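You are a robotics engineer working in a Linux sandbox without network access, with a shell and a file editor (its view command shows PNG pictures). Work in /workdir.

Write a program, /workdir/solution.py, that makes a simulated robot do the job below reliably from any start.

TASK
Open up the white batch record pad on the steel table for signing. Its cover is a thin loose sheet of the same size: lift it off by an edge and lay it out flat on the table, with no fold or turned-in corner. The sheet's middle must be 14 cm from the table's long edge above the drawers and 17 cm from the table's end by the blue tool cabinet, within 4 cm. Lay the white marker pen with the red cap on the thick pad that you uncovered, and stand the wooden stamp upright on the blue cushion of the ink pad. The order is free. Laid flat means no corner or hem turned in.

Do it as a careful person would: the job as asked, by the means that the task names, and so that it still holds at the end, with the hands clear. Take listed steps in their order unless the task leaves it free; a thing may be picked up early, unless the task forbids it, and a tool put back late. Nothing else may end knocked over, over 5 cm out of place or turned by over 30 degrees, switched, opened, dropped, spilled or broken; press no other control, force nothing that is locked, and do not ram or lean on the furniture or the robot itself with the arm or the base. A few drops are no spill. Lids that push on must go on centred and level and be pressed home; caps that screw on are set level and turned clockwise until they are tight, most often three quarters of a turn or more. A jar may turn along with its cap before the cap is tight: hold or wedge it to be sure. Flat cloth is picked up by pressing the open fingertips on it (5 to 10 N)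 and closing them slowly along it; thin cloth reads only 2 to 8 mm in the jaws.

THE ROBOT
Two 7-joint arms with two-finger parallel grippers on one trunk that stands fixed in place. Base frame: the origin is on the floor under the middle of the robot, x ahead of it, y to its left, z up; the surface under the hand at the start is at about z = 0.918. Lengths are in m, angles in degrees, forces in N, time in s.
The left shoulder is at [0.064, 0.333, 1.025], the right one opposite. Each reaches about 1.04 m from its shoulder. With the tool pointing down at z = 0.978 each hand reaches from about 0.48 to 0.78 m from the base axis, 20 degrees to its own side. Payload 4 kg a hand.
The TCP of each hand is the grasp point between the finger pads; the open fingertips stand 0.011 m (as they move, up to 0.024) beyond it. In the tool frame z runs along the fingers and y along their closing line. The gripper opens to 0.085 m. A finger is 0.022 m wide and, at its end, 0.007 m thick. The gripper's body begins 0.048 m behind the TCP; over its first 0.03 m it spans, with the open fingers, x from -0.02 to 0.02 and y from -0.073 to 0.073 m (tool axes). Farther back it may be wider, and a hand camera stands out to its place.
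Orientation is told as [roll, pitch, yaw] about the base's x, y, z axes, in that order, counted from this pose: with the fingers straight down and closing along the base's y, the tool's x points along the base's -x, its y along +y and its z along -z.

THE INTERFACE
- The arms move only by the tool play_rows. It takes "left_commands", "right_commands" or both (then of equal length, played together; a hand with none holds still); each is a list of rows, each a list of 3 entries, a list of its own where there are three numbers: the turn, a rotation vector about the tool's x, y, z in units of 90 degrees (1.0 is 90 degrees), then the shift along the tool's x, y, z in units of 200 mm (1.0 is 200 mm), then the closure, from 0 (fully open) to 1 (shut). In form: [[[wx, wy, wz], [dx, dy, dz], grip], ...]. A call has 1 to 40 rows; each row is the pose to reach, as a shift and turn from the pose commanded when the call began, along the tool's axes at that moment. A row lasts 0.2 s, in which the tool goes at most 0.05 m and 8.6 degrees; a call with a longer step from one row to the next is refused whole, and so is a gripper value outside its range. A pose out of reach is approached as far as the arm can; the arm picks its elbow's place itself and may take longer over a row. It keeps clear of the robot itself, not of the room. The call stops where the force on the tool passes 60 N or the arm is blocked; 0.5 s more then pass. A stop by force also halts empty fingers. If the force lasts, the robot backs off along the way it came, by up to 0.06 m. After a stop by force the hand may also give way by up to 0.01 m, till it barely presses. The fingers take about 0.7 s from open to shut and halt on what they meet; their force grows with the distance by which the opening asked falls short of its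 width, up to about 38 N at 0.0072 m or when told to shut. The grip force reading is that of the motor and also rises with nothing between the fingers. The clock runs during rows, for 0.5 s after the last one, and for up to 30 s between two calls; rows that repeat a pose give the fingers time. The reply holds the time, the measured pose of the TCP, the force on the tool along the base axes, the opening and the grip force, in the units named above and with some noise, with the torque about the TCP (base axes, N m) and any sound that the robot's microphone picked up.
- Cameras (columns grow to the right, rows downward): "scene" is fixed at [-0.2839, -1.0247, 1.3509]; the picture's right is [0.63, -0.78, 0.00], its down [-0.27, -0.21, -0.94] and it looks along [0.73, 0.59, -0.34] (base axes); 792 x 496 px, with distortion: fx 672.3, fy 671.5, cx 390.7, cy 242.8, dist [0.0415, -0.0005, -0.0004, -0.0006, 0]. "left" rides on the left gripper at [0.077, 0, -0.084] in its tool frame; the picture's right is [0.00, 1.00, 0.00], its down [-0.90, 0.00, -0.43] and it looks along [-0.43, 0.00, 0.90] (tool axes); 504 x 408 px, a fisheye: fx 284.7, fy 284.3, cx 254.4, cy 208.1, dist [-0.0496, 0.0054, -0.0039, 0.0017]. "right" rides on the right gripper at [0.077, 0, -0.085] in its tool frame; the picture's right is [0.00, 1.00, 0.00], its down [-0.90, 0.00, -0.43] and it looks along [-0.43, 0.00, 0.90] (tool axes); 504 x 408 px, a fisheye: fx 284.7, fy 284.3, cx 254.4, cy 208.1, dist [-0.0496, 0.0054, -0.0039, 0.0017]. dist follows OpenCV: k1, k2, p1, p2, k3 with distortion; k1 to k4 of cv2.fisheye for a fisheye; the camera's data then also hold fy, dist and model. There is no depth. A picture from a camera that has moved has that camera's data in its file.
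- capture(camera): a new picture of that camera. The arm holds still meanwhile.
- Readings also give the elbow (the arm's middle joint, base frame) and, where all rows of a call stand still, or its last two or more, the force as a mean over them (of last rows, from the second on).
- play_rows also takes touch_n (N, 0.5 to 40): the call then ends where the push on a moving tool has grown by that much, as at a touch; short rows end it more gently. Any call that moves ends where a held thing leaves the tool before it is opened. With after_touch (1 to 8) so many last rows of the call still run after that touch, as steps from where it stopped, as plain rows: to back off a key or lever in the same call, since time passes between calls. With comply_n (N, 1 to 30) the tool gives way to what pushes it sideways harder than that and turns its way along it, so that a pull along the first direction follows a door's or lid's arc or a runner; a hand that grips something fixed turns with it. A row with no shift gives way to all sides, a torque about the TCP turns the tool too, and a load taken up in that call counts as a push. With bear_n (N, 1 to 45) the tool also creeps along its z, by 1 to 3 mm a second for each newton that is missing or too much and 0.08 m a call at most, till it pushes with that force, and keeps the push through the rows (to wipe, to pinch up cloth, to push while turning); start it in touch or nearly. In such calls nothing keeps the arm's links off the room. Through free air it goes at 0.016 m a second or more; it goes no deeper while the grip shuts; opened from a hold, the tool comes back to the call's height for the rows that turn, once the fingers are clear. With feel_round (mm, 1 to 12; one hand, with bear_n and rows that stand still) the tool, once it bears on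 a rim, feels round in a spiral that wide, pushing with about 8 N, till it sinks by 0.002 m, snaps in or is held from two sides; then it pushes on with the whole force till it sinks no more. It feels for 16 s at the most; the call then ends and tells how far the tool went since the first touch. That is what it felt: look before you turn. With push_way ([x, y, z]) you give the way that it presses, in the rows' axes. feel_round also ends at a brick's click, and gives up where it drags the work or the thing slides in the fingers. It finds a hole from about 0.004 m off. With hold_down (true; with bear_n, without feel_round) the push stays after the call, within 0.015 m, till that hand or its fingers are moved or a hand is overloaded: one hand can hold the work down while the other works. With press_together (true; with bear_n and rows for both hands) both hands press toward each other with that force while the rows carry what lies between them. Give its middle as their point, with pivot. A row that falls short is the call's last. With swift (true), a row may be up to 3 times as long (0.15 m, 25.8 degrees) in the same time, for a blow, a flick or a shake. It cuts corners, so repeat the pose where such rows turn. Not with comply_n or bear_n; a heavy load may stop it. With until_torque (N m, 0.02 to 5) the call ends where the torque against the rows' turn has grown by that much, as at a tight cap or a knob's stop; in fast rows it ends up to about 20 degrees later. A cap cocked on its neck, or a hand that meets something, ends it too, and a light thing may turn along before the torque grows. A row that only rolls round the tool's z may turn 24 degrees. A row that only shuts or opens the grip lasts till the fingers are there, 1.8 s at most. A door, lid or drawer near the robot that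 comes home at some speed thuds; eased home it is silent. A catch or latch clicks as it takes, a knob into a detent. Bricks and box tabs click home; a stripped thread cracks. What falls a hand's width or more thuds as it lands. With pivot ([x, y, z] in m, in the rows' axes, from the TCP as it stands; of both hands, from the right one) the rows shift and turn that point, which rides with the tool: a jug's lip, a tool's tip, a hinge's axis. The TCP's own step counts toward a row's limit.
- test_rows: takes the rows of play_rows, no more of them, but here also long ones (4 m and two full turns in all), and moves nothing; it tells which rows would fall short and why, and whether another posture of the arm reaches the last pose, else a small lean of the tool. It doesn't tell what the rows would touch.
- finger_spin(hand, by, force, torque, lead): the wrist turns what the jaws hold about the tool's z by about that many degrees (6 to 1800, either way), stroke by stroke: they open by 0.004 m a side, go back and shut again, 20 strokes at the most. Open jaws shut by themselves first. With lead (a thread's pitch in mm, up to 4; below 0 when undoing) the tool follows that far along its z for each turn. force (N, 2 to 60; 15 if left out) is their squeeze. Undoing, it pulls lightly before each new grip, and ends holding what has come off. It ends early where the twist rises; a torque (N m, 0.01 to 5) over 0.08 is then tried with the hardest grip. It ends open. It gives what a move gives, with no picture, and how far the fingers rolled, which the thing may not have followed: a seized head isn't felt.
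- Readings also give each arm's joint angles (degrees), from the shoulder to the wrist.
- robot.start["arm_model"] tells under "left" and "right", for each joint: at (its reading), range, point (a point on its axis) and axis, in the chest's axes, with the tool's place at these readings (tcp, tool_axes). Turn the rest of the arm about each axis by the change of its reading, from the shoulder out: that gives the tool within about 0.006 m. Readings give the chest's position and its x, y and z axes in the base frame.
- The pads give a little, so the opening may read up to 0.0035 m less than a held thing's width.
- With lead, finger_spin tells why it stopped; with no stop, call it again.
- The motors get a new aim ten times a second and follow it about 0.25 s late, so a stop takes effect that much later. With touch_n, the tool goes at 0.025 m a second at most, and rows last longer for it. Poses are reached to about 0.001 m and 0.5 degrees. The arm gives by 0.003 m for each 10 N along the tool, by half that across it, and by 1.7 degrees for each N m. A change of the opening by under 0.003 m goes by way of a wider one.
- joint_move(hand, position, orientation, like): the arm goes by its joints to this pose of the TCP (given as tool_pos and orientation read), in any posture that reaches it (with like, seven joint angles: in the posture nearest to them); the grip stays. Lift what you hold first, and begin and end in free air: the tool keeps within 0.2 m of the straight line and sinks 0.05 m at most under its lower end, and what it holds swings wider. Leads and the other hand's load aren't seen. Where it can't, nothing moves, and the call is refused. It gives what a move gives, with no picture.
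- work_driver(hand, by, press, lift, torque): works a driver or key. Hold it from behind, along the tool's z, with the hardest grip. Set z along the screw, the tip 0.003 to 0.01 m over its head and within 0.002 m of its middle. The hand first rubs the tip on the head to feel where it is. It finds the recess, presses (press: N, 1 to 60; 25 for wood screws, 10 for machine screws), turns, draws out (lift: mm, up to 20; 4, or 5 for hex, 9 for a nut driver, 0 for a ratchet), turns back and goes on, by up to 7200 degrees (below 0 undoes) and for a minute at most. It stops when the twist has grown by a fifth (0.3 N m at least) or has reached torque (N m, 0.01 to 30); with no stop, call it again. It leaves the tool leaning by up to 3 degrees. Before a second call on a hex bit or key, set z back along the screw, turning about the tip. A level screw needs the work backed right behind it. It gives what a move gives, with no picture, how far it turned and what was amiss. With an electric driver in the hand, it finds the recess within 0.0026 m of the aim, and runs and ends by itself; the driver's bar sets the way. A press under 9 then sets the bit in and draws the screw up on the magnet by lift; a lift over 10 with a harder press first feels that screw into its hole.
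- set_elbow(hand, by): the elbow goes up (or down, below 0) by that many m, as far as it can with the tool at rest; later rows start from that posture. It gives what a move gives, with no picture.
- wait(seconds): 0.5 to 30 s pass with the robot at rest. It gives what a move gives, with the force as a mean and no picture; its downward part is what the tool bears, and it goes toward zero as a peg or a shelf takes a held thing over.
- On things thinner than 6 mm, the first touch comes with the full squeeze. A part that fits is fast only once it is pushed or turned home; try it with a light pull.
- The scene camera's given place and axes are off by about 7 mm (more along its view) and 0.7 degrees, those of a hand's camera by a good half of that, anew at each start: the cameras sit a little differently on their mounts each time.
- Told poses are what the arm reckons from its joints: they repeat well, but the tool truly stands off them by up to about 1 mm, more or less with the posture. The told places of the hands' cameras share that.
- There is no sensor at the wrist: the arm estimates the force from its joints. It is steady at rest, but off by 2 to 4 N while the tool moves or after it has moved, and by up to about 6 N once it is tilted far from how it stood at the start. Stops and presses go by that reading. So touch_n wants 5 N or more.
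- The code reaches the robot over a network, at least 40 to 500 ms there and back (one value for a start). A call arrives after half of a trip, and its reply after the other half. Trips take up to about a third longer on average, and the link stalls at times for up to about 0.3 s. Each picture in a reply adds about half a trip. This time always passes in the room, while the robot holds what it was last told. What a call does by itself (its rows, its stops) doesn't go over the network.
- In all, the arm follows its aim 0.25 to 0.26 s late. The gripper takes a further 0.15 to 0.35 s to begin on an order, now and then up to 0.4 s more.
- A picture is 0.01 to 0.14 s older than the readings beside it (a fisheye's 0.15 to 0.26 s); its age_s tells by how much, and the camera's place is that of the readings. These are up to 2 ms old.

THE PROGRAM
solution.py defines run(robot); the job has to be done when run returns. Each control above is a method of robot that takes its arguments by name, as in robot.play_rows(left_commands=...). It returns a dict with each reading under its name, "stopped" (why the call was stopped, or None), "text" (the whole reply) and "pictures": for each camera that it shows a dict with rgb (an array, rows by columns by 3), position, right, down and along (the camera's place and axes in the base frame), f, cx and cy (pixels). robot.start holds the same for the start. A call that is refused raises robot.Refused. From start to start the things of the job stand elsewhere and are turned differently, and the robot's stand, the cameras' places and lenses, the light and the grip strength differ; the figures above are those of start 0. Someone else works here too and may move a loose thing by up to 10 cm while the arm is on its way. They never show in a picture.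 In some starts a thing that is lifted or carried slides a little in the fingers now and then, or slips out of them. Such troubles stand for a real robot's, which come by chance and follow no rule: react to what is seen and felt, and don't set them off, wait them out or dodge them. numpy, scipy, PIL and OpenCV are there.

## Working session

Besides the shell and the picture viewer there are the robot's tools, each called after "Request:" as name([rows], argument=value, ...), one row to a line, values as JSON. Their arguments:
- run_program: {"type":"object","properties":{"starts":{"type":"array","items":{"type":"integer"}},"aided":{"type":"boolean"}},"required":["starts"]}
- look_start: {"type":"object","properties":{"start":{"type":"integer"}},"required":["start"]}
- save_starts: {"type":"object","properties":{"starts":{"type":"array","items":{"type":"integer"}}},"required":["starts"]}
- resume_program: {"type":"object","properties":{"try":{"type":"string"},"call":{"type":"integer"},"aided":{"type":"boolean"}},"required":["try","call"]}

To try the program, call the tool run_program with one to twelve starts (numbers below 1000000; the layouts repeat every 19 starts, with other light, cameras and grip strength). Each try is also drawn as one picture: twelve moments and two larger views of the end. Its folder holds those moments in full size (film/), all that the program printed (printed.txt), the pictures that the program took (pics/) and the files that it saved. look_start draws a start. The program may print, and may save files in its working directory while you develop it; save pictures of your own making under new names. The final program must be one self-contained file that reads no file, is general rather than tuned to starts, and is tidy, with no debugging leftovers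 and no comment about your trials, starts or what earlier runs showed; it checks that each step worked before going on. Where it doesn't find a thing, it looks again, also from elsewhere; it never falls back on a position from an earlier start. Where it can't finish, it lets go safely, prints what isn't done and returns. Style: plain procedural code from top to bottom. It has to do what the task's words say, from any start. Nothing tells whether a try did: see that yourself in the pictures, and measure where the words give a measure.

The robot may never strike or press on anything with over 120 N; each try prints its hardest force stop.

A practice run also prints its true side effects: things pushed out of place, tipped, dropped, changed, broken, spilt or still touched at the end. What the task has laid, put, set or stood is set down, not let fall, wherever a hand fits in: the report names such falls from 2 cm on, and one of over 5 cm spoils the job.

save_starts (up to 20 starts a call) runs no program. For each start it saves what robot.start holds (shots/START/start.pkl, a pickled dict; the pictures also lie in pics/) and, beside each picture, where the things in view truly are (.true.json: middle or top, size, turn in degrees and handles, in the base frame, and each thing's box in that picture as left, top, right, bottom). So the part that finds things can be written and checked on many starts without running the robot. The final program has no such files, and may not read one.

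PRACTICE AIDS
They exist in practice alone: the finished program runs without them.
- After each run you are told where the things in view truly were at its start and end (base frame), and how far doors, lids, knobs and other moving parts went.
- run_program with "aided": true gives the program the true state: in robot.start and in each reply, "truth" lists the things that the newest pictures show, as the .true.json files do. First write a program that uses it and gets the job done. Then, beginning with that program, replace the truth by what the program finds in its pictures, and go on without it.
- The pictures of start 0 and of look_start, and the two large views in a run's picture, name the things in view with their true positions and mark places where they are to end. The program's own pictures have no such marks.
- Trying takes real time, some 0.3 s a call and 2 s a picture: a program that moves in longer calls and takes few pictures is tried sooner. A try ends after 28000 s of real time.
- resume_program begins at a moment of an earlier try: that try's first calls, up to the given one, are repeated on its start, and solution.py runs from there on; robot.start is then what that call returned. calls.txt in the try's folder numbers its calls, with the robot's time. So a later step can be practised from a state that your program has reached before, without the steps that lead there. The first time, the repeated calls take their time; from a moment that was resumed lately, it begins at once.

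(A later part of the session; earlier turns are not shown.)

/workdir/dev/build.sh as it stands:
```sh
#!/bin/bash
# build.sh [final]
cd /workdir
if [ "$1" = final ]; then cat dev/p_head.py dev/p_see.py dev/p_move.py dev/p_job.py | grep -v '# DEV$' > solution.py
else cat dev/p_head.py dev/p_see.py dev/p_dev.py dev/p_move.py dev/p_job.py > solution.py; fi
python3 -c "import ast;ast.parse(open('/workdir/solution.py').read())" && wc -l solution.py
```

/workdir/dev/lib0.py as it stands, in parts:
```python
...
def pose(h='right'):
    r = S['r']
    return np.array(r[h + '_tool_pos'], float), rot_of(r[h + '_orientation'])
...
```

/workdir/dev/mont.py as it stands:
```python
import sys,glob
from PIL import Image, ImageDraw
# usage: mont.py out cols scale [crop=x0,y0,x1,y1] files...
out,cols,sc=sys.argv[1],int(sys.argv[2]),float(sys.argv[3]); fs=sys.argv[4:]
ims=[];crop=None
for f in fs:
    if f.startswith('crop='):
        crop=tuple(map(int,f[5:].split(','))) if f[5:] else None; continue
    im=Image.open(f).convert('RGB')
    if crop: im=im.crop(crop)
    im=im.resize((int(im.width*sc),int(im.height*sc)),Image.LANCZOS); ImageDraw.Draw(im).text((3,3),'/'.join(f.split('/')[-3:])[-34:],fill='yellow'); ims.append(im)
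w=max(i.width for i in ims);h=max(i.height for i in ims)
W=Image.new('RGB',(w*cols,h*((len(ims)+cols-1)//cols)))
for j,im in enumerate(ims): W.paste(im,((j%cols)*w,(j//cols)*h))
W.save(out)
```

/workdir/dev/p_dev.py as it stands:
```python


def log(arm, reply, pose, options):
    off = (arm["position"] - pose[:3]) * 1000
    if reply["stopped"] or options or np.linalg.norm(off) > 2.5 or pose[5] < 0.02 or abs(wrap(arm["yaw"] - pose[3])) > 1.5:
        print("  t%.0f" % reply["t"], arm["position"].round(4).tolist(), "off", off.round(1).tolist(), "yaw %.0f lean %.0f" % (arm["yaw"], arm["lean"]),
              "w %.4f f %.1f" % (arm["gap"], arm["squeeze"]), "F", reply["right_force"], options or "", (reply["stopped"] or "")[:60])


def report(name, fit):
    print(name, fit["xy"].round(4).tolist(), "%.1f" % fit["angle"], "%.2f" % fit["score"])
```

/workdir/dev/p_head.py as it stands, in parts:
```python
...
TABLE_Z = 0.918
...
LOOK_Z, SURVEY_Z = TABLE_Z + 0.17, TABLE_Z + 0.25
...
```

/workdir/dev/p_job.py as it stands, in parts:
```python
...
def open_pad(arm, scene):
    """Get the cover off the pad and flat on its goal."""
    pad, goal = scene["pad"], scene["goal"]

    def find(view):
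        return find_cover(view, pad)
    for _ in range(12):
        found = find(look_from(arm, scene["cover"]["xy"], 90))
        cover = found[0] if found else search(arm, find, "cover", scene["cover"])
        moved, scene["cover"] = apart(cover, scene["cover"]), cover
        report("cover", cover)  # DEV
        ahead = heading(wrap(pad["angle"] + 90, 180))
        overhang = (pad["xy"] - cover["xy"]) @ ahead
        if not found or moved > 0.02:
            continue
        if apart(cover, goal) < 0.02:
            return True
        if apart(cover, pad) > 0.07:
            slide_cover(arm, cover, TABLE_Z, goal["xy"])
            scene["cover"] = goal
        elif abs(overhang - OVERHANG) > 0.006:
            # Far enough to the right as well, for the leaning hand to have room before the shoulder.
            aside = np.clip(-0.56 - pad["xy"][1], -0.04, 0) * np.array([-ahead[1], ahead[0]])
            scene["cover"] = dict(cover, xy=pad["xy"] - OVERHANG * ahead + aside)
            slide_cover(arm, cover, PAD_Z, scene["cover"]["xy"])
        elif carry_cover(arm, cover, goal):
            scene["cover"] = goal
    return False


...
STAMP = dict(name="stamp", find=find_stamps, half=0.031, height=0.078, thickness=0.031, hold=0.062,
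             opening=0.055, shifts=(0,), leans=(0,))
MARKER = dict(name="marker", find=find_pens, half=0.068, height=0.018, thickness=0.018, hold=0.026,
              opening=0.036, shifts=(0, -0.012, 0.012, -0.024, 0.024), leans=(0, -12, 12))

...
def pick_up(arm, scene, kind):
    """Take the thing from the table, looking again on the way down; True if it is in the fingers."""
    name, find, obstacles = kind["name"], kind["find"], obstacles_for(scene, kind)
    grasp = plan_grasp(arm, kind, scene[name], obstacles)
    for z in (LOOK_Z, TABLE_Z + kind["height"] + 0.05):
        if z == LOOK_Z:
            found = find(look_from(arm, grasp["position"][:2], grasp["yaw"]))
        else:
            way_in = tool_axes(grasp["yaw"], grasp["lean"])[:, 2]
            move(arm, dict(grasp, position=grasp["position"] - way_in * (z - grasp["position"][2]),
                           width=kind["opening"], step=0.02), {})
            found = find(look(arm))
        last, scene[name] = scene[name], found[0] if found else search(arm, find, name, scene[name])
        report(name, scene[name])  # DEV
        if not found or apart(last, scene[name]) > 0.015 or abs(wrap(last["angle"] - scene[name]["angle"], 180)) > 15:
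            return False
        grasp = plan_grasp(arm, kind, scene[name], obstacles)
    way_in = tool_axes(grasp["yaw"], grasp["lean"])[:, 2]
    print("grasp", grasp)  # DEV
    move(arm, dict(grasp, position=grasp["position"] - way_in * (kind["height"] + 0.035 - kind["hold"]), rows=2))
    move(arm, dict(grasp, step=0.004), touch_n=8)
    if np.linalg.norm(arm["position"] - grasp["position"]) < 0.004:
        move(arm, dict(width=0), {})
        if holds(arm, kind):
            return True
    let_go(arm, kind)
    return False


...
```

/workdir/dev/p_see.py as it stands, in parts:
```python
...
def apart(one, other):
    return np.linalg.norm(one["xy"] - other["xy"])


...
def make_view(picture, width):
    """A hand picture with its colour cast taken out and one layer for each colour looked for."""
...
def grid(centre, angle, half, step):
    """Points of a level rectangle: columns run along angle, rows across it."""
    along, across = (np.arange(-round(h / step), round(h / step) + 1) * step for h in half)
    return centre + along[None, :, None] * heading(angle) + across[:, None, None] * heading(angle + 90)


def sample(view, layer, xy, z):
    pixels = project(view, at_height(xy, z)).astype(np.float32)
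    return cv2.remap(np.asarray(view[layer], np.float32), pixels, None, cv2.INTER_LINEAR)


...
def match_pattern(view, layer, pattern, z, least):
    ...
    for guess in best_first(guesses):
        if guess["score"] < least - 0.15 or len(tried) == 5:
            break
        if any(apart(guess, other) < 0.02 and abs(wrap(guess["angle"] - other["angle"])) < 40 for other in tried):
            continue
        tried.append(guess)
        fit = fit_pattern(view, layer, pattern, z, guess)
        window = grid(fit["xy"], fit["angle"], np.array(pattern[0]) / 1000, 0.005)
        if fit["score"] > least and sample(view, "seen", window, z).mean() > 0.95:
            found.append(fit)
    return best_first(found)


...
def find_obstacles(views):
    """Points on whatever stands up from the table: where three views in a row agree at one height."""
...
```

Request:
run_program(starts=[0])

```text
start 0: the program ran to its end; ended at 262 s after 147 calls; force stops 0; side effects: none; picture: runs/013_start0/film.png
truly, at the start (base frame, m): batch record sheet middle [0.37, -0.58, 0.925], its own corners [[0.318, -0.506, 0.925], [0.318, -0.654, 0.925], [0.423, -0.654, 0.925], [0.423, -0.506, 0.925]], 100% lying open; steel table top [0.47, -0.07, 0.918], turned 0.0 degrees; marker pen middle [0.315, -0.45, 0.927], turned -155.0 degrees; batch record pad middle [0.37, -0.58, 0.921], turned 90.0 degrees; rubber stamp middle [0.538, -0.203, 0.957], turned -113.0 degrees; ink pad top [0.407, -0.275, 0.932], turned 14.0 degrees; gold cap middle [0.56, -0.09, 1.007], turned -103.0 degrees; gold cap middle [0.571, 0.03, 1.007], turned -75.0 degrees; sample bottle middle [0.56, -0.09, 0.964], turned -103.0 degrees; reject bottle middle [0.571, 0.03, 0.964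], turned -75.0 degrees; ink pad middle [0.398, -0.24, 0.926], turned 14.0 degrees; start button middle [0.557, -0.465, 0.982], slid to -0.0 (shut 0.0, open 0.004); stop button middle [0.557, -0.53, 0.982], slid to -0.0 (shut 0.0, open 0.004); gold cap middle [0.659, -0.021, 1.007], turned -75.0 degrees; gold cap middle [0.58, 0.159, 1.007], turned -99.0 degrees; sample bottle middle [0.659, -0.021, 0.964], turned -75.0 degrees
truly, at the end (base frame, m): batch record sheet middle [0.368, -0.805, 0.918], its own corners [[0.315, -0.731, 0.918], [0.316, -0.879, 0.918], [0.421, -0.878, 0.918], [0.42, -0.73, 0.918]], 100% lying open; steel table top [0.47, -0.07, 0.918], turned 0.0 degrees; marker pen middle [0.315, -0.45, 0.927], turned -155.0 degrees; batch record pad middle [0.37, -0.58, 0.921], turned 90.0 degrees; rubber stamp middle [0.411, -0.273, 0.971], turned -165.0 degrees; ink pad top [0.407, -0.275, 0.932], turned 15.0 degrees; jog button middle [0.557, -0.595, 0.982], slid to -0.0 (shut 0.0, open 0.004); stop button middle [0.557, -0.53, 0.982], slid to -0.0 (shut 0.0, open 0.004); counter reset button middle [0.557, -0.66, 0.982], slid to -0.0 (shut 0.0, open 0.004); start button middle [0.557, -0.465, 0.982], slid to -0.0 (shut 0.0, open 0.004); carton belt switch middle [0.559, -0.72, 0.986], turned to 0.0 degrees (shut 0.0, open 90.0); gold cap middle [0.562, 0.271, 1.007], turned -114.0 degrees; gold cap middle [0.546, 0.421, 1.011], turned -89.0 degrees; direction switch middle [0.645, -0.565, 0.986], turned to 0.0 degrees (shut 0.0, open 90.0); gold cap middle [0.58, 0.159, 1.007], turned -99.0 degrees; white bottle middle [0.562, 0.271, 0.964], turned -114.0 degrees
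truly, parts that move: start button slides from 0 (shut) to 4 (open) mm: -0 at the start, -0 to -0 on the way, -0 at the end; stop button slides from 0 (shut) to 4 (open) mm: -0 at the start, -0 to -0 on the way, -0 at the end; jog button slides from 0 (shut) to 4 (open) mm: -0 at the start, -0 to -0 on the way, -0 at the end; speed dial turns from 0 (shut) to 90 (open) degrees: 45 at the start, 45 to 45 on the way, 45 at the end; direction switch turns from 0 (shut) to 90 (open) degrees: 0 at the start, 0 to 0 on the way, 0 at the end; counter reset button slides from 0 (shut) to 4 (open) mm: -0 at the start, -0 to -0 on the way, -0 at the end; carton belt switch turns from 0 (shut) to 90 (open) degrees: 0 at the start, 0 to 0 on the way, 0 at the end; emergency stop slides from 0 (shut) to 8 (open) mm: 0 at the start, 0 to 0 on the way, 0 at the end
 w 0.0012 f 37.9 F [-1.2, -1.7, -2.4]  
  t92 [0.332, -0.8043, 1.0447] off [0.2, -0.6, -1.9] yaw 90 lean 55 w 0.0012 f 37.5 F [-1.6, -2.9, -1.0]  
  t97 [0.2966, -0.8035, 0.9518] off [-0.2, 0.1, 0.2] yaw 90 lean 55 w 0.0012 f 37.0 F [-1.1, -1.8, -0.3] {'touch_n': 10} 
  t100 [0.2769, -0.8035, 1.0019] off [0.3, -0.1, 0.1] yaw 90 lean 55 w 0.0088 f 0.1 F [-0.3, -2.6, -1.5]  
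  t101 [0.2764, -0.8043, 1.0882] off [-0.5, -0.8, 0.2] yaw 90 lean 55 w 0.0088 f 0.1 F [-2.0, -2.0, -1.9]  
cover [0.3695, -0.8036] -89.9 0.90
True
cushion [0.4093, -0.2744] 14.4 0.87
stamp [0.539, -0.2036] 66.1 0.90
stamp [0.5381, -0.2047] 66.0 0.93
grasp {'position': array([ 0.53805534, -0.20468223,  0.98      ]), 'yaw': np.float64(246.04575848158626), 'lean': 0, 'score': np.float64(-0.0007712075920686346)}
  t117 [0.5383, -0.2045, 0.9803] off [0.2, 0.2, 0.3] yaw 246 lean 0 w 0.0548 f 0.1 F [-1.2, -1.2, 1.1] {'touch_n': 8} 
  t118 [0.5382, -0.2044, 0.9805] off [-0.1, 0.1, 0.2] yaw 246 lean -0 w 0.0312 f 37.8 F [-1.8, -1.1, 1.0]  
carry [[0.538, -0.204, 1.012, 245.9], [0.474, -0.239, 1.012, 220.166], [0.409, -0.274, 1.012, 194.431]] -13.975156732978549
  t120 [0.5379, -0.205, 1.0123] off [-0.3, -0.6, -0.2] yaw 246 lean -0 w 0.0312 f 38.2 F [-0.2, -1.1, -3.0]  
  t122 [0.4097, -0.2742, 1.0111] off [0.2, 0.2, -1.4] yaw 195 lean 0 w 0.0312 f 37.7 F [-0.3, -0.3, -0.1]  
cushion [0.4112, -0.2754] 14.9 0.89
  t126 [0.4096, -0.2737, 0.9949] off [-0.1, 0.5, 8.4] yaw 194 lean 0 w 0.0312 f 37.6 F [-1.5, -1.1, 1.2] {'touch_n': 5} stopped in row 15 (right hand): the force on the tool change
cushion [0.4111, -0.2751] 14.5 0.85
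stamp [0.4111, -0.2727] 14.9 0.95
True
pad [0.3705, -0.5802] 90.5 0.92
marker [0.3162, -0.4511] -155.3 0.88
marker [0.3174, -0.4515] -155.2 0.92
pad [0.3704, -0.5802] 90.4 0.91
marker [0.3157, -0.4512] -155.4 0.88
marker [0.3173, -0.4512] -155.3 0.91
pad [0.3703, -0.5797] 90.5 0.92
marker [0.3158, -0.4511] -155.2 0.88
marker [0.3172, -0.4512] -155.3 0.90
pad [0.3703, -0.5806] 90.5 0.92
marker [0.3152, -0.4514] -155.4 0.88
marker [0.3174, -0.4511] -155.3 0.91
pad [0.3701, -0.5801] 90.4 0.91
marker [0.3156, -0.4509] -155.1 0.88
marker [0.3174, -0.4511] -155.4 0.91
pad [0.37, -0.581] 90.2 0.91
marker [0.3147, -0.4519] -155.2 0.87
marker [0.3173, -0.451] -155.4 0.91
pad [0.3706, -0.5804] 90.0 0.91
marker [0.3156, -0.4511] -155.4 0.88
marker [0.3171, -0.4512] -155.3 0.91
pad [0.3706, -0.5805] 90.0 0.91
marker [0.3149, -0.4517] -155.4 0.88
marker [0.3172, -0.4513] -155.3 0.91
False
```

```bash
cd /workdir; head -32 runs/013_start0/printed.txt | cut -c1-200; ls runs/013_start0/pics | grep right.png | tr '\n' ' '; python3 dev/mont.py dev/m.png 4 0.9 $(ls runs/013_start0/pics/*_right.png | sed -n '18,29p')
```

```text
cover [0.3677, -0.5778] -90.7 0.90
cushion [0.4056, -0.2693] 14.5 0.89
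stamp [0.5395, -0.2042] 67.1 0.99
marker [0.3087, -0.4533] -155.4 0.87
shift [ 0.0004 -0.0012 -0.    ]
cover [0.3727, -0.5778] -90.5 0.91
goal {'xy': array([ 0.36618056, -0.80374102]), 'angle': np.float64(-91.0)}
goal {'xy': array([ 0.36872801, -0.80383307]), 'angle': np.float64(-90.0)}
cover [0.3725, -0.578] -90.6 0.92
  t63 [0.3717, -0.5784, 0.9563] off [-0.8, -0.4, -0.4] yaw 90 lean 0 w 0.0000 f 30.9 F [-0.9, -0.8, 0.0]  
  t65 [0.3717, -0.5783, 0.9499] off [0.0, 0.1, 9.2] yaw 90 lean 0 w 0.0000 f 30.2 F [-1.6, -0.6, 0.5] {'touch_n': 5} stopped in row 7 (right hand): the force on the tool changed
  t68 [0.3541, -0.5776, 0.95] off [1.4, 0.1, 0.1] yaw 90 lean 0 w 0.0000 f 30.8 F [-0.1, -2.3, 5.1] {'bear_n': 3} 
  t69 [0.3528, -0.5778, 0.9691] off [-1.3, -0.2, -0.9] yaw 90 lean 0 w 0.0000 f 30.8 F [1.0, 0.5, -0.5]  
  t71 [0.3526, -0.5777, 1.0874] off [-0.2, 0.1, -0.6] yaw 90 lean 0 w 0.0000 f 29.9 F [-1.5, -1.2, -0.6]  
cover [0.3529, -0.5771] -90.2 0.90
  t75 [0.3528, -0.5772, 1.0876] off [-0.3, 0.5, 0.0] yaw 90 lean 0 w 0.0144 f 0.1 F [-0.3, -0.3, 0.2]  
  t78 [0.2802, -0.5767, 0.9516] off [-0.1, 0.2, 0.3] yaw 90 lean 48 w 0.0144 f 0.0 F [-0.2, -1.4, -0.1]  
  t81 [0.28, -0.5768, 0.9442] off [-0.3, 0.1, 7.9] yaw 90 lean 48 w 0.0144 f 0.1 F [-2.2, -1.0, 1.3] {'touch_n': 5} stopped in row 12 (right hand): the force on the tool change
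  t83 [0.2937, -0.5762, 0.9442] off [-0.3, 0.6, 0.0] yaw 90 lean 48 w 0.0144 f 0.1 F [-1.3, -1.8, -0.3] {'touch_n': 15} 
  t86 [0.2975, -0.5762, 0.9686] off [0.1, 0.1, -0.3] yaw 90 lean 48 w 0.0012 f 37.9 F [-1.2, -1.7, -2.4]  
  t92 [0.332, -0.8043, 1.0447] off [0.2, -0.6, -1.9] yaw 90 lean 55 w 0.0012 f 37.5 F [-1.6, -2.9, -1.0]  
  t97 [0.2966, -0.8035, 0.9518] off [-0.2, 0.1, 0.2] yaw 90 lean 55 w 0.0012 f 37.0 F [-1.1, -1.8, -0.3] {'touch_n': 10} 
  t100 [0.2769, -0.8035, 1.0019] off [0.3, -0.1, 0.1] yaw 90 lean 55 w 0.0088 f 0.1 F [-0.3, -2.6, -1.5]  
  t101 [0.2764, -0.8043, 1.0882] off [-0.5, -0.8, 0.2] yaw 90 lean 55 w 0.0088 f 0.1 F [-2.0, -2.0, -1.9]  
cover [0.3695, -0.8036] -89.9 0.90
True
cushion [0.4093, -0.2744] 14.4 0.87
stamp [0.539, -0.2036] 66.1 0.90
stamp [0.5381, -0.2047] 66.0 0.93
grasp {'position': array([ 0.53805534, -0.20468223,  0.98      ]), 'yaw': np.float64(246.04575848158626), 'lean': 0, 'score': np.float64(-0.0007712075920686346)}
  t117 [0.5383, -0.2045, 0.9803] off [0.2, 0.2, 0.3] yaw 246 lean 0 w 0.0548 f 0.1 F [-1.2, -1.2, 1.1] {'touch_n': 8} 
  t118 [0.5382, -0.2044, 0.9805] off [-0.1, 0.1, 0.2] yaw 246 lean -0 w 0.0312 f 37.8 F [-1.8, -1.1, 1.0]  
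000_right.png 005_right.png 007_right.png 009_right.png 012_right.png 014_right.png 016_right.png 018_right.png 021_right.png 023_right.png 025_right.png 027_right.png 030_right.png 033_right.png 036_right.png 038_right.png 041_right.png 043_right.png 052_right.png 068_right.png 071_right.png 073_right.png 075_right.png 083_right.png 090_right.png 092_right.png 095_right.png 097_right.png 101_right.png 103_right.png 105_right.png 108_right.png 111_right.png 114_right.png 116_right.png 118_right.png 122_right.png 124_right.png 127_right.png 129_right.png 132_right.png 135_right.png 137_right.png 139_right.png 143_right.png 145_right.png 147_right.png 149_right.png 153_right.png 155_right.png 157_right.png 160_right.png 163_right.png 165_right.png 168_right.png 170_right.png 173_right.png 175_right.png 
```

View /workdir/dev/m.png

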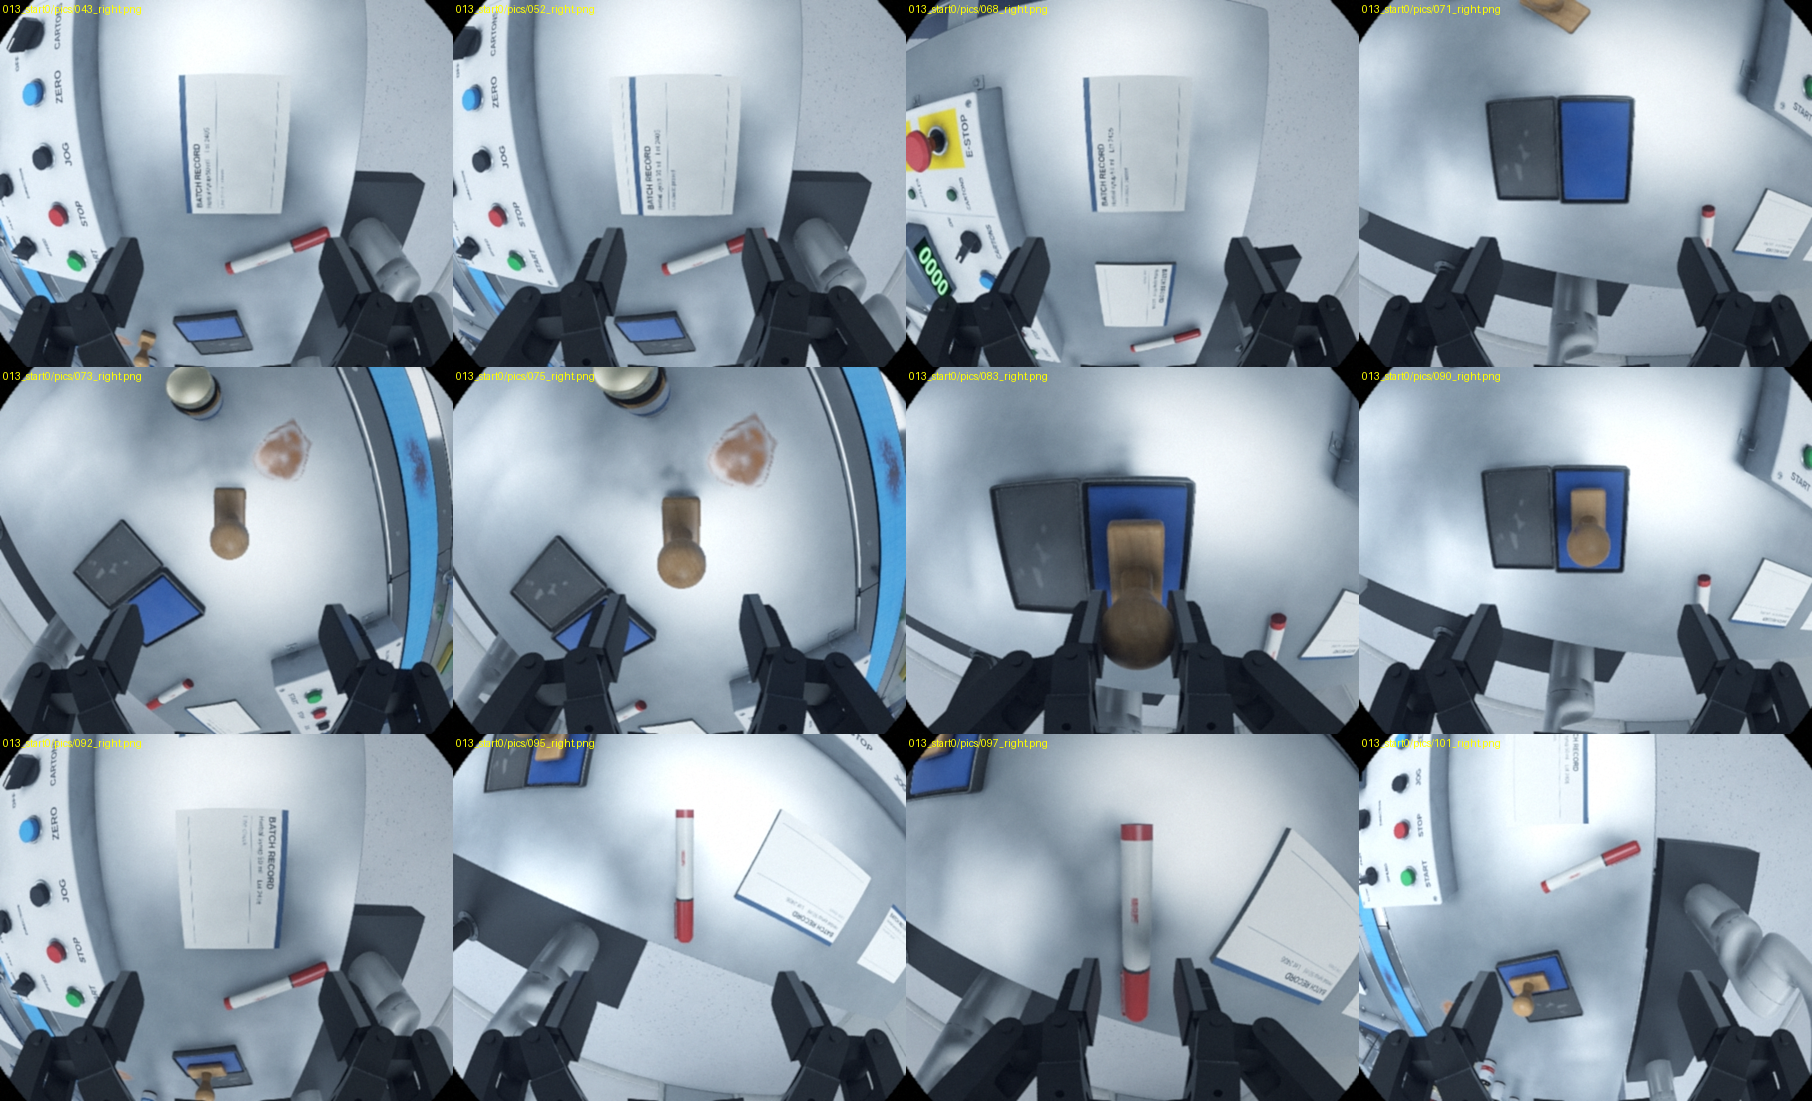

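View /workdir/runs/013_start0/film.png

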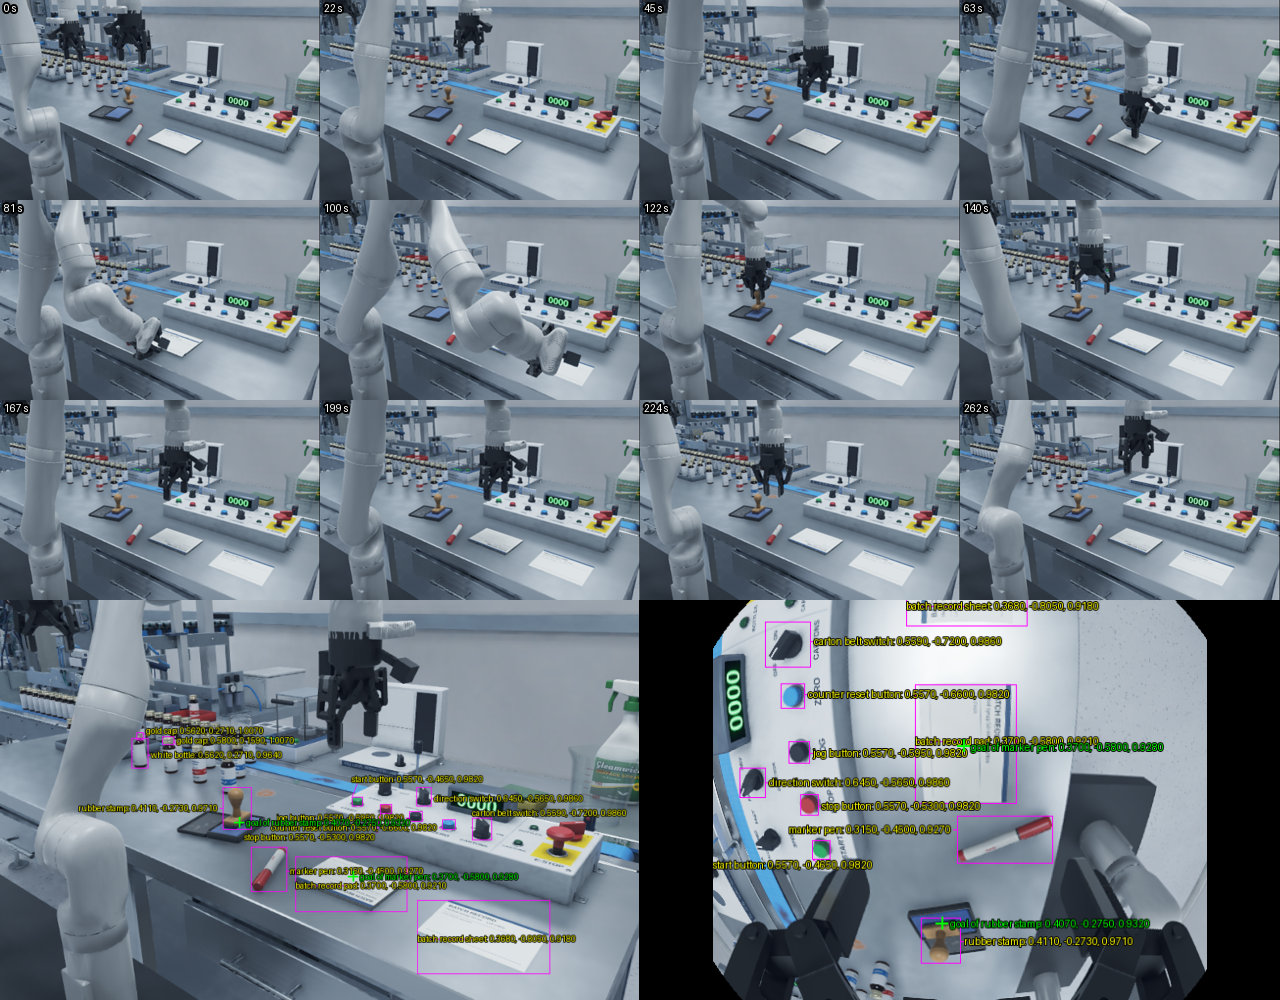

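```bash
cd /workdir; cat runs/013_start0/pics/097_right.json; ls runs/013_start0/film; head -12 runs/013_start0/calls.txt | cut -c1-200
```

```text
{"position": [0.3877, -0.4182, 1.0701], "right": [0.4214, -0.9069, 0.0008], "down": [-0.8185, -0.3799, 0.4309], "along": [-0.3905, -0.1822, -0.9024], "f": 284.7, "cx": 254.4, "cy": 208.1, "fy": 284.3, "dist": [-0.0496, 0.0054, -0.0039, 0.0017], "model": "fisheye", "age_s": 0.205}00_0s.png
01_22s.png
02_45s.png
03_63s.png
04_81s.png
05_100s.png
06_122s.png
07_140s.png
08_167s.png
09_199s.png
10_224s.png
11_262s.png
1 1.9 s joint_move
2 9.4 s joint_move
3 10.4 s play_rows
4 10.5 s capture
5 12.1 s play_rows
6 12.2 s capture
7 13.7 s play_rows
8 13.8 s capture
9 15.3 s play_rows
10 15.4 s capture
11 16.8 s play_rows
12 16.9 s capture
```

```bash
cd /workdir
cat > dev/off.py <<'E'
import json,glob,sys,time,pickle
from PIL import Image
exec(open('/workdir/dev/p_head.py').read()+open('/workdir/dev/p_see.py').read()+open('/workdir/dev/p_dev.py').read()+open('/workdir/dev/p_move.py').read()+open('/workdir/dev/p_job.py').read())
def load(f,w=0.085):
    d=json.load(open(f[:-4]+'.json'))
    for k in ('position','right','down','along','dist'): d[k]=np.array(d[k],float)
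    d['rgb']=np.array(Image.open(f).convert('RGB'))
    return make_view(d,w)
def pics(run): return sorted(glob.glob(f'/workdir/runs/{run}/pics/*_right.png'),key=lambda f:int(f.split('/')[-1].split('_')[0]))
def cloud_pic(run):
    V=[load(f) for f in pics(run)[1:13]]
    t0=time.time(); C=find_obstacles(V); print(run,len(C),time.time()-t0)
    G=grid(np.array([0.5,-0.33]),0,(0.33,0.48),0.0015)
    acc=0;n=1e-6
    for v in V[::2]:
        v['r']=v['rgb']; s=sample(v,'seen',G,TABLE_Z)[...,None]/(1e-4+np.linalg.norm(G-v['position'][:2],axis=2)[...,None]**2)**3
        acc=acc+sample(v,'r',G,TABLE_Z)*s; n=n+s
    im=np.ascontiguousarray((acc/n)[...,::-1].astype(np.uint8))
    for p in C:
        c=((p[:2]-G[0,0])/0.0015).round().astype(int)
        col=cv2.applyColorMap(np.uint8([[min(255,(p[2]-TABLE_Z)/0.12*255)]]),cv2.COLORMAP_JET)[0,0].tolist()
        cv2.circle(im,tuple(c.tolist()),1,col,-1)
    return im[::-1]
if __name__=='__main__':
    cv2.imwrite('/workdir/dev/m.png',np.hstack([cloud_pic(r) for r in sys.argv[1:]]))
E
python3 - <<'E'
s=open('dev/p_job.py').read()
s=s.replace('for z in (LOOK_Z, TABLE_Z + kind["height"] + 0.05):','for z in (LOOK_Z, TABLE_Z + kind["glance"]):')
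s=s.replace('opening=0.055,','glance=0.125, opening=0.055,').replace('opening=0.036,','glance=0.09, opening=0.036,')
s=s.replace('apart(cover, goal) < 0.02:','apart(cover, goal) < 0.012:')
open('dev/p_job.py','w').write(s)
s=open('dev/p_see.py').read()
s=s.replace('.mean() > 0.95:','.mean() > 0.92:')
open('dev/p_see.py','w').write(s)
s=open('dev/p_dev.py').read()
s=s.replace(' or pose[5] < 0.02 ',' or pose[5] < 0.001 ')
s+='''

import builtins
LOG = open("log.txt", "w")


def print(*words):
    builtins.print(*words, file=LOG, flush=True)
    if words and isinstance(words[0], (bool, str)) and (isinstance(words[0], bool) or words[0].startswith(("Not", "Done", "Gave"))):
        builtins.print(*words)
'''
open('dev/p_dev.py','w').write(s)
E
sed -i "s#+open('/workdir/dev/p_dev.py').read()#+open('/workdir/dev/p_dev.py').read().split('import builtins')[0]#" dev/off.py
dev/build.sh; python3 dev/off.py 013_start0
```

```text
766 solution.py
013_start0 2024 4.319019317626953
```

Request:
run_program(starts=[8,17,3])

```text
start 8: the program ran to its end; ended at 200 s after 113 calls; force stops 0; side effects: none; picture: runs/014_start8/film.png
truly, at the start (base frame, m): batch record sheet middle [0.42, -0.58, 0.925], its own corners [[0.368, -0.506, 0.925], [0.368, -0.654, 0.925], [0.473, -0.654, 0.925], [0.473, -0.506, 0.925]], 100% lying open; steel table top [0.52, -0.07, 0.918], turned 0.0 degrees; marker pen middle [0.573, -0.383, 0.927], turned -144.0 degrees; batch record pad middle [0.42, -0.58, 0.921], turned 90.0 degrees; rubber stamp middle [0.484, -0.238, 0.957], turned -74.0 degrees; ink pad top [0.428, -0.031, 0.932], turned -154.0 degrees; ink pad middle [0.444, -0.064, 0.926], turned -154.0 degrees; gold cap middle [0.61, -0.09, 1.007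], turned -103.0 degrees; gold cap middle [0.621, 0.03, 1.007], turned -75.0 degrees; sample bottle middle [0.61, -0.09, 0.964], turned -103.0 degrees; start button middle [0.607, -0.465, 0.982], slid to -0.0 (shut 0.0, open 0.004); reject bottle middle [0.621, 0.03, 0.964], turned -75.0 degrees; stop button middle [0.607, -0.53, 0.982], slid to -0.0 (shut 0.0, open 0.004); gold cap middle [0.63, 0.159, 1.007], turned -99.0 degrees; gold cap middle [0.709, -0.021, 1.007], turned -75.0 degrees; jog button middle [0.607, -0.595, 0.982], slid to -0.0 (shut 0.0, open 0.004)
truly, at the end (base frame, m): batch record sheet middle [0.421, -0.795, 0.918], its own corners [[0.369, -0.721, 0.918], [0.368, -0.869, 0.918], [0.473, -0.869, 0.918], [0.474, -0.721, 0.918]], 100% lying open; steel table top [0.52, -0.07, 0.918], turned 0.0 degrees; marker pen middle [0.409, -0.584, 0.934], turned -90.0 degrees; batch record pad middle [0.413, -0.581, 0.921], turned 89.0 degrees; rubber stamp middle [0.429, -0.033, 0.971], turned -155.0 degrees; ink pad top [0.428, -0.031, 0.932], turned -154.0 degrees; jog button middle [0.607, -0.595, 0.982], slid to -0.0 (shut 0.0, open 0.004); stop button middle [0.607, -0.53, 0.982], slid to -0.0 (shut 0.0, open 0.004); counter reset button middle [0.607, -0.66, 0.982], slid to -0.0 (shut 0.0, open 0.004); start button middle [0.607, -0.465, 0.982], slid to -0.0 (shut 0.0, open 0.004); carton belt switch middle [0.609, -0.72, 0.986], turned to 0.0 degrees (shut 0.0, open 90.0); direction switch middle [0.695, -0.565, 0.986], turned to 0.0 degrees (shut 0.0, open 90.0); gold cap middle [0.596, 0.421, 1.011], turned -89.0 degrees; speed dial middle [0.695, -0.475, 0.986], turned to 45.0 degrees (shut 0.0, open 90.0); emergency stop middle [0.619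, -0.84, 1.005], slid to 0.0 (shut 0.0, open 0.008); white bottle middle [0.612, 0.271, 0.964], turned -114.0 degrees
truly, parts that move: start button slides from 0 (shut) to 4 (open) mm: -0 at the start, -0 to -0 on the way, -0 at the end; stop button slides from 0 (shut) to 4 (open) mm: -0 at the start, -0 to -0 on the way, -0 at the end; jog button slides from 0 (shut) to 4 (open) mm: -0 at the start, -0 to -0 on the way, -0 at the end; speed dial turns from 0 (shut) to 90 (open) degrees: 45 at the start, 45 to 45 on the way, 45 at the end; direction switch turns from 0 (shut) to 90 (open) degrees: 0 at the start, 0 to 0 on the way, 0 at the end; counter reset button slides from 0 (shut) to 4 (open) mm: -0 at the start, -0 to -0 on the way, -0 at the end; carton belt switch turns from 0 (shut) to 90 (open) degrees: 0 at the start, 0 to 0 on the way, 0 at the end; emergency stop slides from 0 (shut) to 8 (open) mm: 0 at the start, 0 to 0 on the way, 0 at the end
True
True
True

start 17: the program ran to its end; ended at 221 s after 125 calls; force stops 0; side effects: none; picture: runs/014_start17/film.png
truly, at the start (base frame, m): batch record sheet middle [0.37, -0.58, 0.925], its own corners [[0.318, -0.506, 0.925], [0.318, -0.654, 0.925], [0.423, -0.654, 0.925], [0.423, -0.506, 0.925]], 100% lying open; steel table top [0.47, -0.07, 0.918], turned 0.0 degrees; marker pen middle [0.474, -0.402, 0.927], turned 59.0 degrees; batch record pad middle [0.37, -0.58, 0.921], turned 90.0 degrees; rubber stamp middle [0.595, -0.188, 0.957], turned 115.0 degrees; ink pad top [0.392, -0.14, 0.932], turned 81.0 degrees; gold cap middle [0.56, -0.09, 1.007], turned -103.0 degrees; gold cap middle [0.571, 0.03, 1.007], turned -75.0 degrees; sample bottle middle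 [0.56, -0.09, 0.964], turned -103.0 degrees; reject bottle middle [0.571, 0.03, 0.964], turned -75.0 degrees; gold cap middle [0.659, -0.021, 1.007], turned -75.0 degrees; ink pad middle [0.356, -0.134, 0.926], turned 81.0 degrees; gold cap middle [0.58, 0.159, 1.007], turned -99.0 degrees; sample bottle middle [0.659, -0.021, 0.964], turned -75.0 degrees; gold cap middle [0.671, 0.109, 1.007], turned -108.0 degrees; white bottle middle [0.58, 0.159, 0.964], turned -99.0 degrees
truly, at the end (base frame, m): batch record sheet middle [0.365, -0.801, 0.918], its own corners [[0.314, -0.726, 0.918], [0.312, -0.874, 0.918], [0.416, -0.876, 0.918], [0.419, -0.728, 0.918]], 100% lying open; steel table top [0.47, -0.07, 0.918], turned 0.0 degrees; marker pen middle [0.37, -0.581, 0.934], turned 89.0 degrees; batch record pad middle [0.37, -0.58, 0.921], turned 90.0 degrees; rubber stamp middle [0.391, -0.143, 0.971], turned 80.0 degrees; ink pad top [0.392, -0.14, 0.932], turned 81.0 degrees; jog button middle [0.557, -0.595, 0.982], slid to -0.0 (shut 0.0, open 0.004); stop button middle [0.557, -0.53, 0.982], slid to -0.0 (shut 0.0, open 0.004); counter reset button middle [0.557, -0.66, 0.982], slid to -0.0 (shut 0.0, open 0.004); start button middle [0.557, -0.465, 0.982], slid to -0.0 (shut 0.0, open 0.004); carton belt switch middle [0.559, -0.72, 0.986], turned to 0.0 degrees (shut 0.0, open 90.0); gold cap middle [0.562, 0.271, 1.007], turned -114.0 degrees; gold cap middle [0.546, 0.421, 1.011], turned -89.0 degrees; direction switch middle [0.645, -0.565, 0.986], turned to 0.0 degrees (shut 0.0, open 90.0); gold cap middle [0.58, 0.159, 1.007], turned -99.0 degrees; white bottle middle [0.562, 0.271, 0.964], turned -114.0 degrees
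truly, parts that move: start button slides from 0 (shut) to 4 (open) mm: -0 at the start, -0 to -0 on the way, -0 at the end; stop button slides from 0 (shut) to 4 (open) mm: -0 at the start, -0 to -0 on the way, -0 at the end; jog button slides from 0 (shut) to 4 (open) mm: -0 at the start, -0 to -0 on the way, -0 at the end; speed dial turns from 0 (shut) to 90 (open) degrees: 45 at the start, 45 to 45 on the way, 45 at the end; direction switch turns from 0 (shut) to 90 (open) degrees: 0 at the start, 0 to 0 on the way, 0 at the end; counter reset button slides from 0 (shut) to 4 (open) mm: -0 at the start, -0 to -0 on the way, -0 at the end; carton belt switch turns from 0 (shut) to 90 (open) degrees: 0 at the start, 0 to 0 on the way, 0 at the end; emergency stop slides from 0 (shut) to 8 (open) mm: 0 at the start, 0 to 0 on the way, 0 at the end
True
True
True

start 3: the program ran to its end; ended at 288 s after 148 calls; force stops 0; side effects: none; picture: runs/014_start3/film.png
truly, at the start (base frame, m): batch record sheet middle [0.42, -0.58, 0.925], its own corners [[0.368, -0.506, 0.925], [0.368, -0.654, 0.925], [0.473, -0.654, 0.925], [0.473, -0.506, 0.925]], 100% lying open; steel table top [0.52, -0.07, 0.918], turned 0.0 degrees; marker pen middle [0.491, -0.463, 0.927], turned -174.0 degrees; batch record pad middle [0.42, -0.58, 0.921], turned 90.0 degrees; rubber stamp middle [0.47, -0.381, 0.957], turned 43.0 degrees; ink pad top [0.339, -0.225, 0.932], turned -67.0 degrees; gold cap middle [0.61, -0.09, 1.007], turned -103.0 degrees; gold cap middle [0.621, 0.03, 1.007], turned -75.0 degrees; sample bottle middle [0.61, -0.09, 0.964], turned -103.0 degrees; reject bottle middle [0.621, 0.03, 0.964], turned -75.0 degrees; gold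 cap middle [0.63, 0.159, 1.007], turned -99.0 degrees; gold cap middle [0.709, -0.021, 1.007], turned -75.0 degrees; ink pad middle [0.372, -0.211, 0.926], turned -67.0 degrees; white bottle middle [0.63, 0.159, 0.964], turned -99.0 degrees; sample bottle middle [0.709, -0.021, 0.964], turned -75.0 degrees; gold cap middle [0.721, 0.109, 1.007], turned -108.0 degrees
truly, at the end (base frame, m): batch record sheet middle [0.417, -0.807, 0.919], its own corners [[0.365, -0.733, 0.92], [0.364, -0.881, 0.919], [0.469, -0.881, 0.918], [0.47, -0.733, 0.918]], 100% lying open; steel table top [0.52, -0.07, 0.918], turned 0.0 degrees; marker pen middle [0.491, -0.463, 0.927], turned -174.0 degrees; batch record pad middle [0.42, -0.58, 0.921], turned 90.0 degrees; rubber stamp middle [0.339, -0.223, 0.971], turned 112.0 degrees; ink pad top [0.339, -0.225, 0.932], turned -67.0 degrees; jog button middle [0.607, -0.595, 0.982], slid to -0.0 (shut 0.0, open 0.004); stop button middle [0.607, -0.53, 0.982], slid to -0.0 (shut 0.0, open 0.004); counter reset button middle [0.607, -0.66, 0.982], slid to -0.0 (shut 0.0, open 0.004); start button middle [0.607, -0.465, 0.982], slid to -0.0 (shut 0.0, open 0.004); carton belt switch middle [0.609, -0.72, 0.986], turned to 0.0 degrees (shut 0.0, open 90.0); direction switch middle [0.695, -0.565, 0.986], turned to 0.0 degrees (shut 0.0, open 90.0); gold cap middle [0.612, 0.271, 1.007], turned -114.0 degrees; gold cap middle [0.596, 0.421, 1.011], turned -89.0 degrees; speed dial middle [0.695, -0.475, 0.986], turned to 45.0 degrees (shut 0.0, open 90.0); emergency stop middle [0.619, -0.84, 1.005], slid to 0.0 (shut 0.0, open 0.008)
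truly, parts that move: start button slides from 0 (shut) to 4 (open) mm: -0 at the start, -0 to -0 on the way, -0 at the end; stop button slides from 0 (shut) to 4 (open) mm: -0 at the start, -0 to -0 on the way, -0 at the end; speed dial turns from 0 (shut) to 90 (open) degrees: 45 at the start, 45 to 45 on the way, 45 at the end; jog button slides from 0 (shut) to 4 (open) mm: -0 at the start, -0 to -0 on the way, -0 at the end; direction switch turns from 0 (shut) to 90 (open) degrees: 0 at the start, 0 to 0 on the way, 0 at the end; counter reset button slides from 0 (shut) to 4 (open) mm: -0 at the start, -0 to -0 on the way, -0 at the end; carton belt switch turns from 0 (shut) to 90 (open) degrees: 0 at the start, 0 to 0 on the way, 0 at the end; emergency stop slides from 0 (shut) to 8 (open) mm: 0 at the start, 0 to 0 on the way, 0 at the end
True
True
False
```

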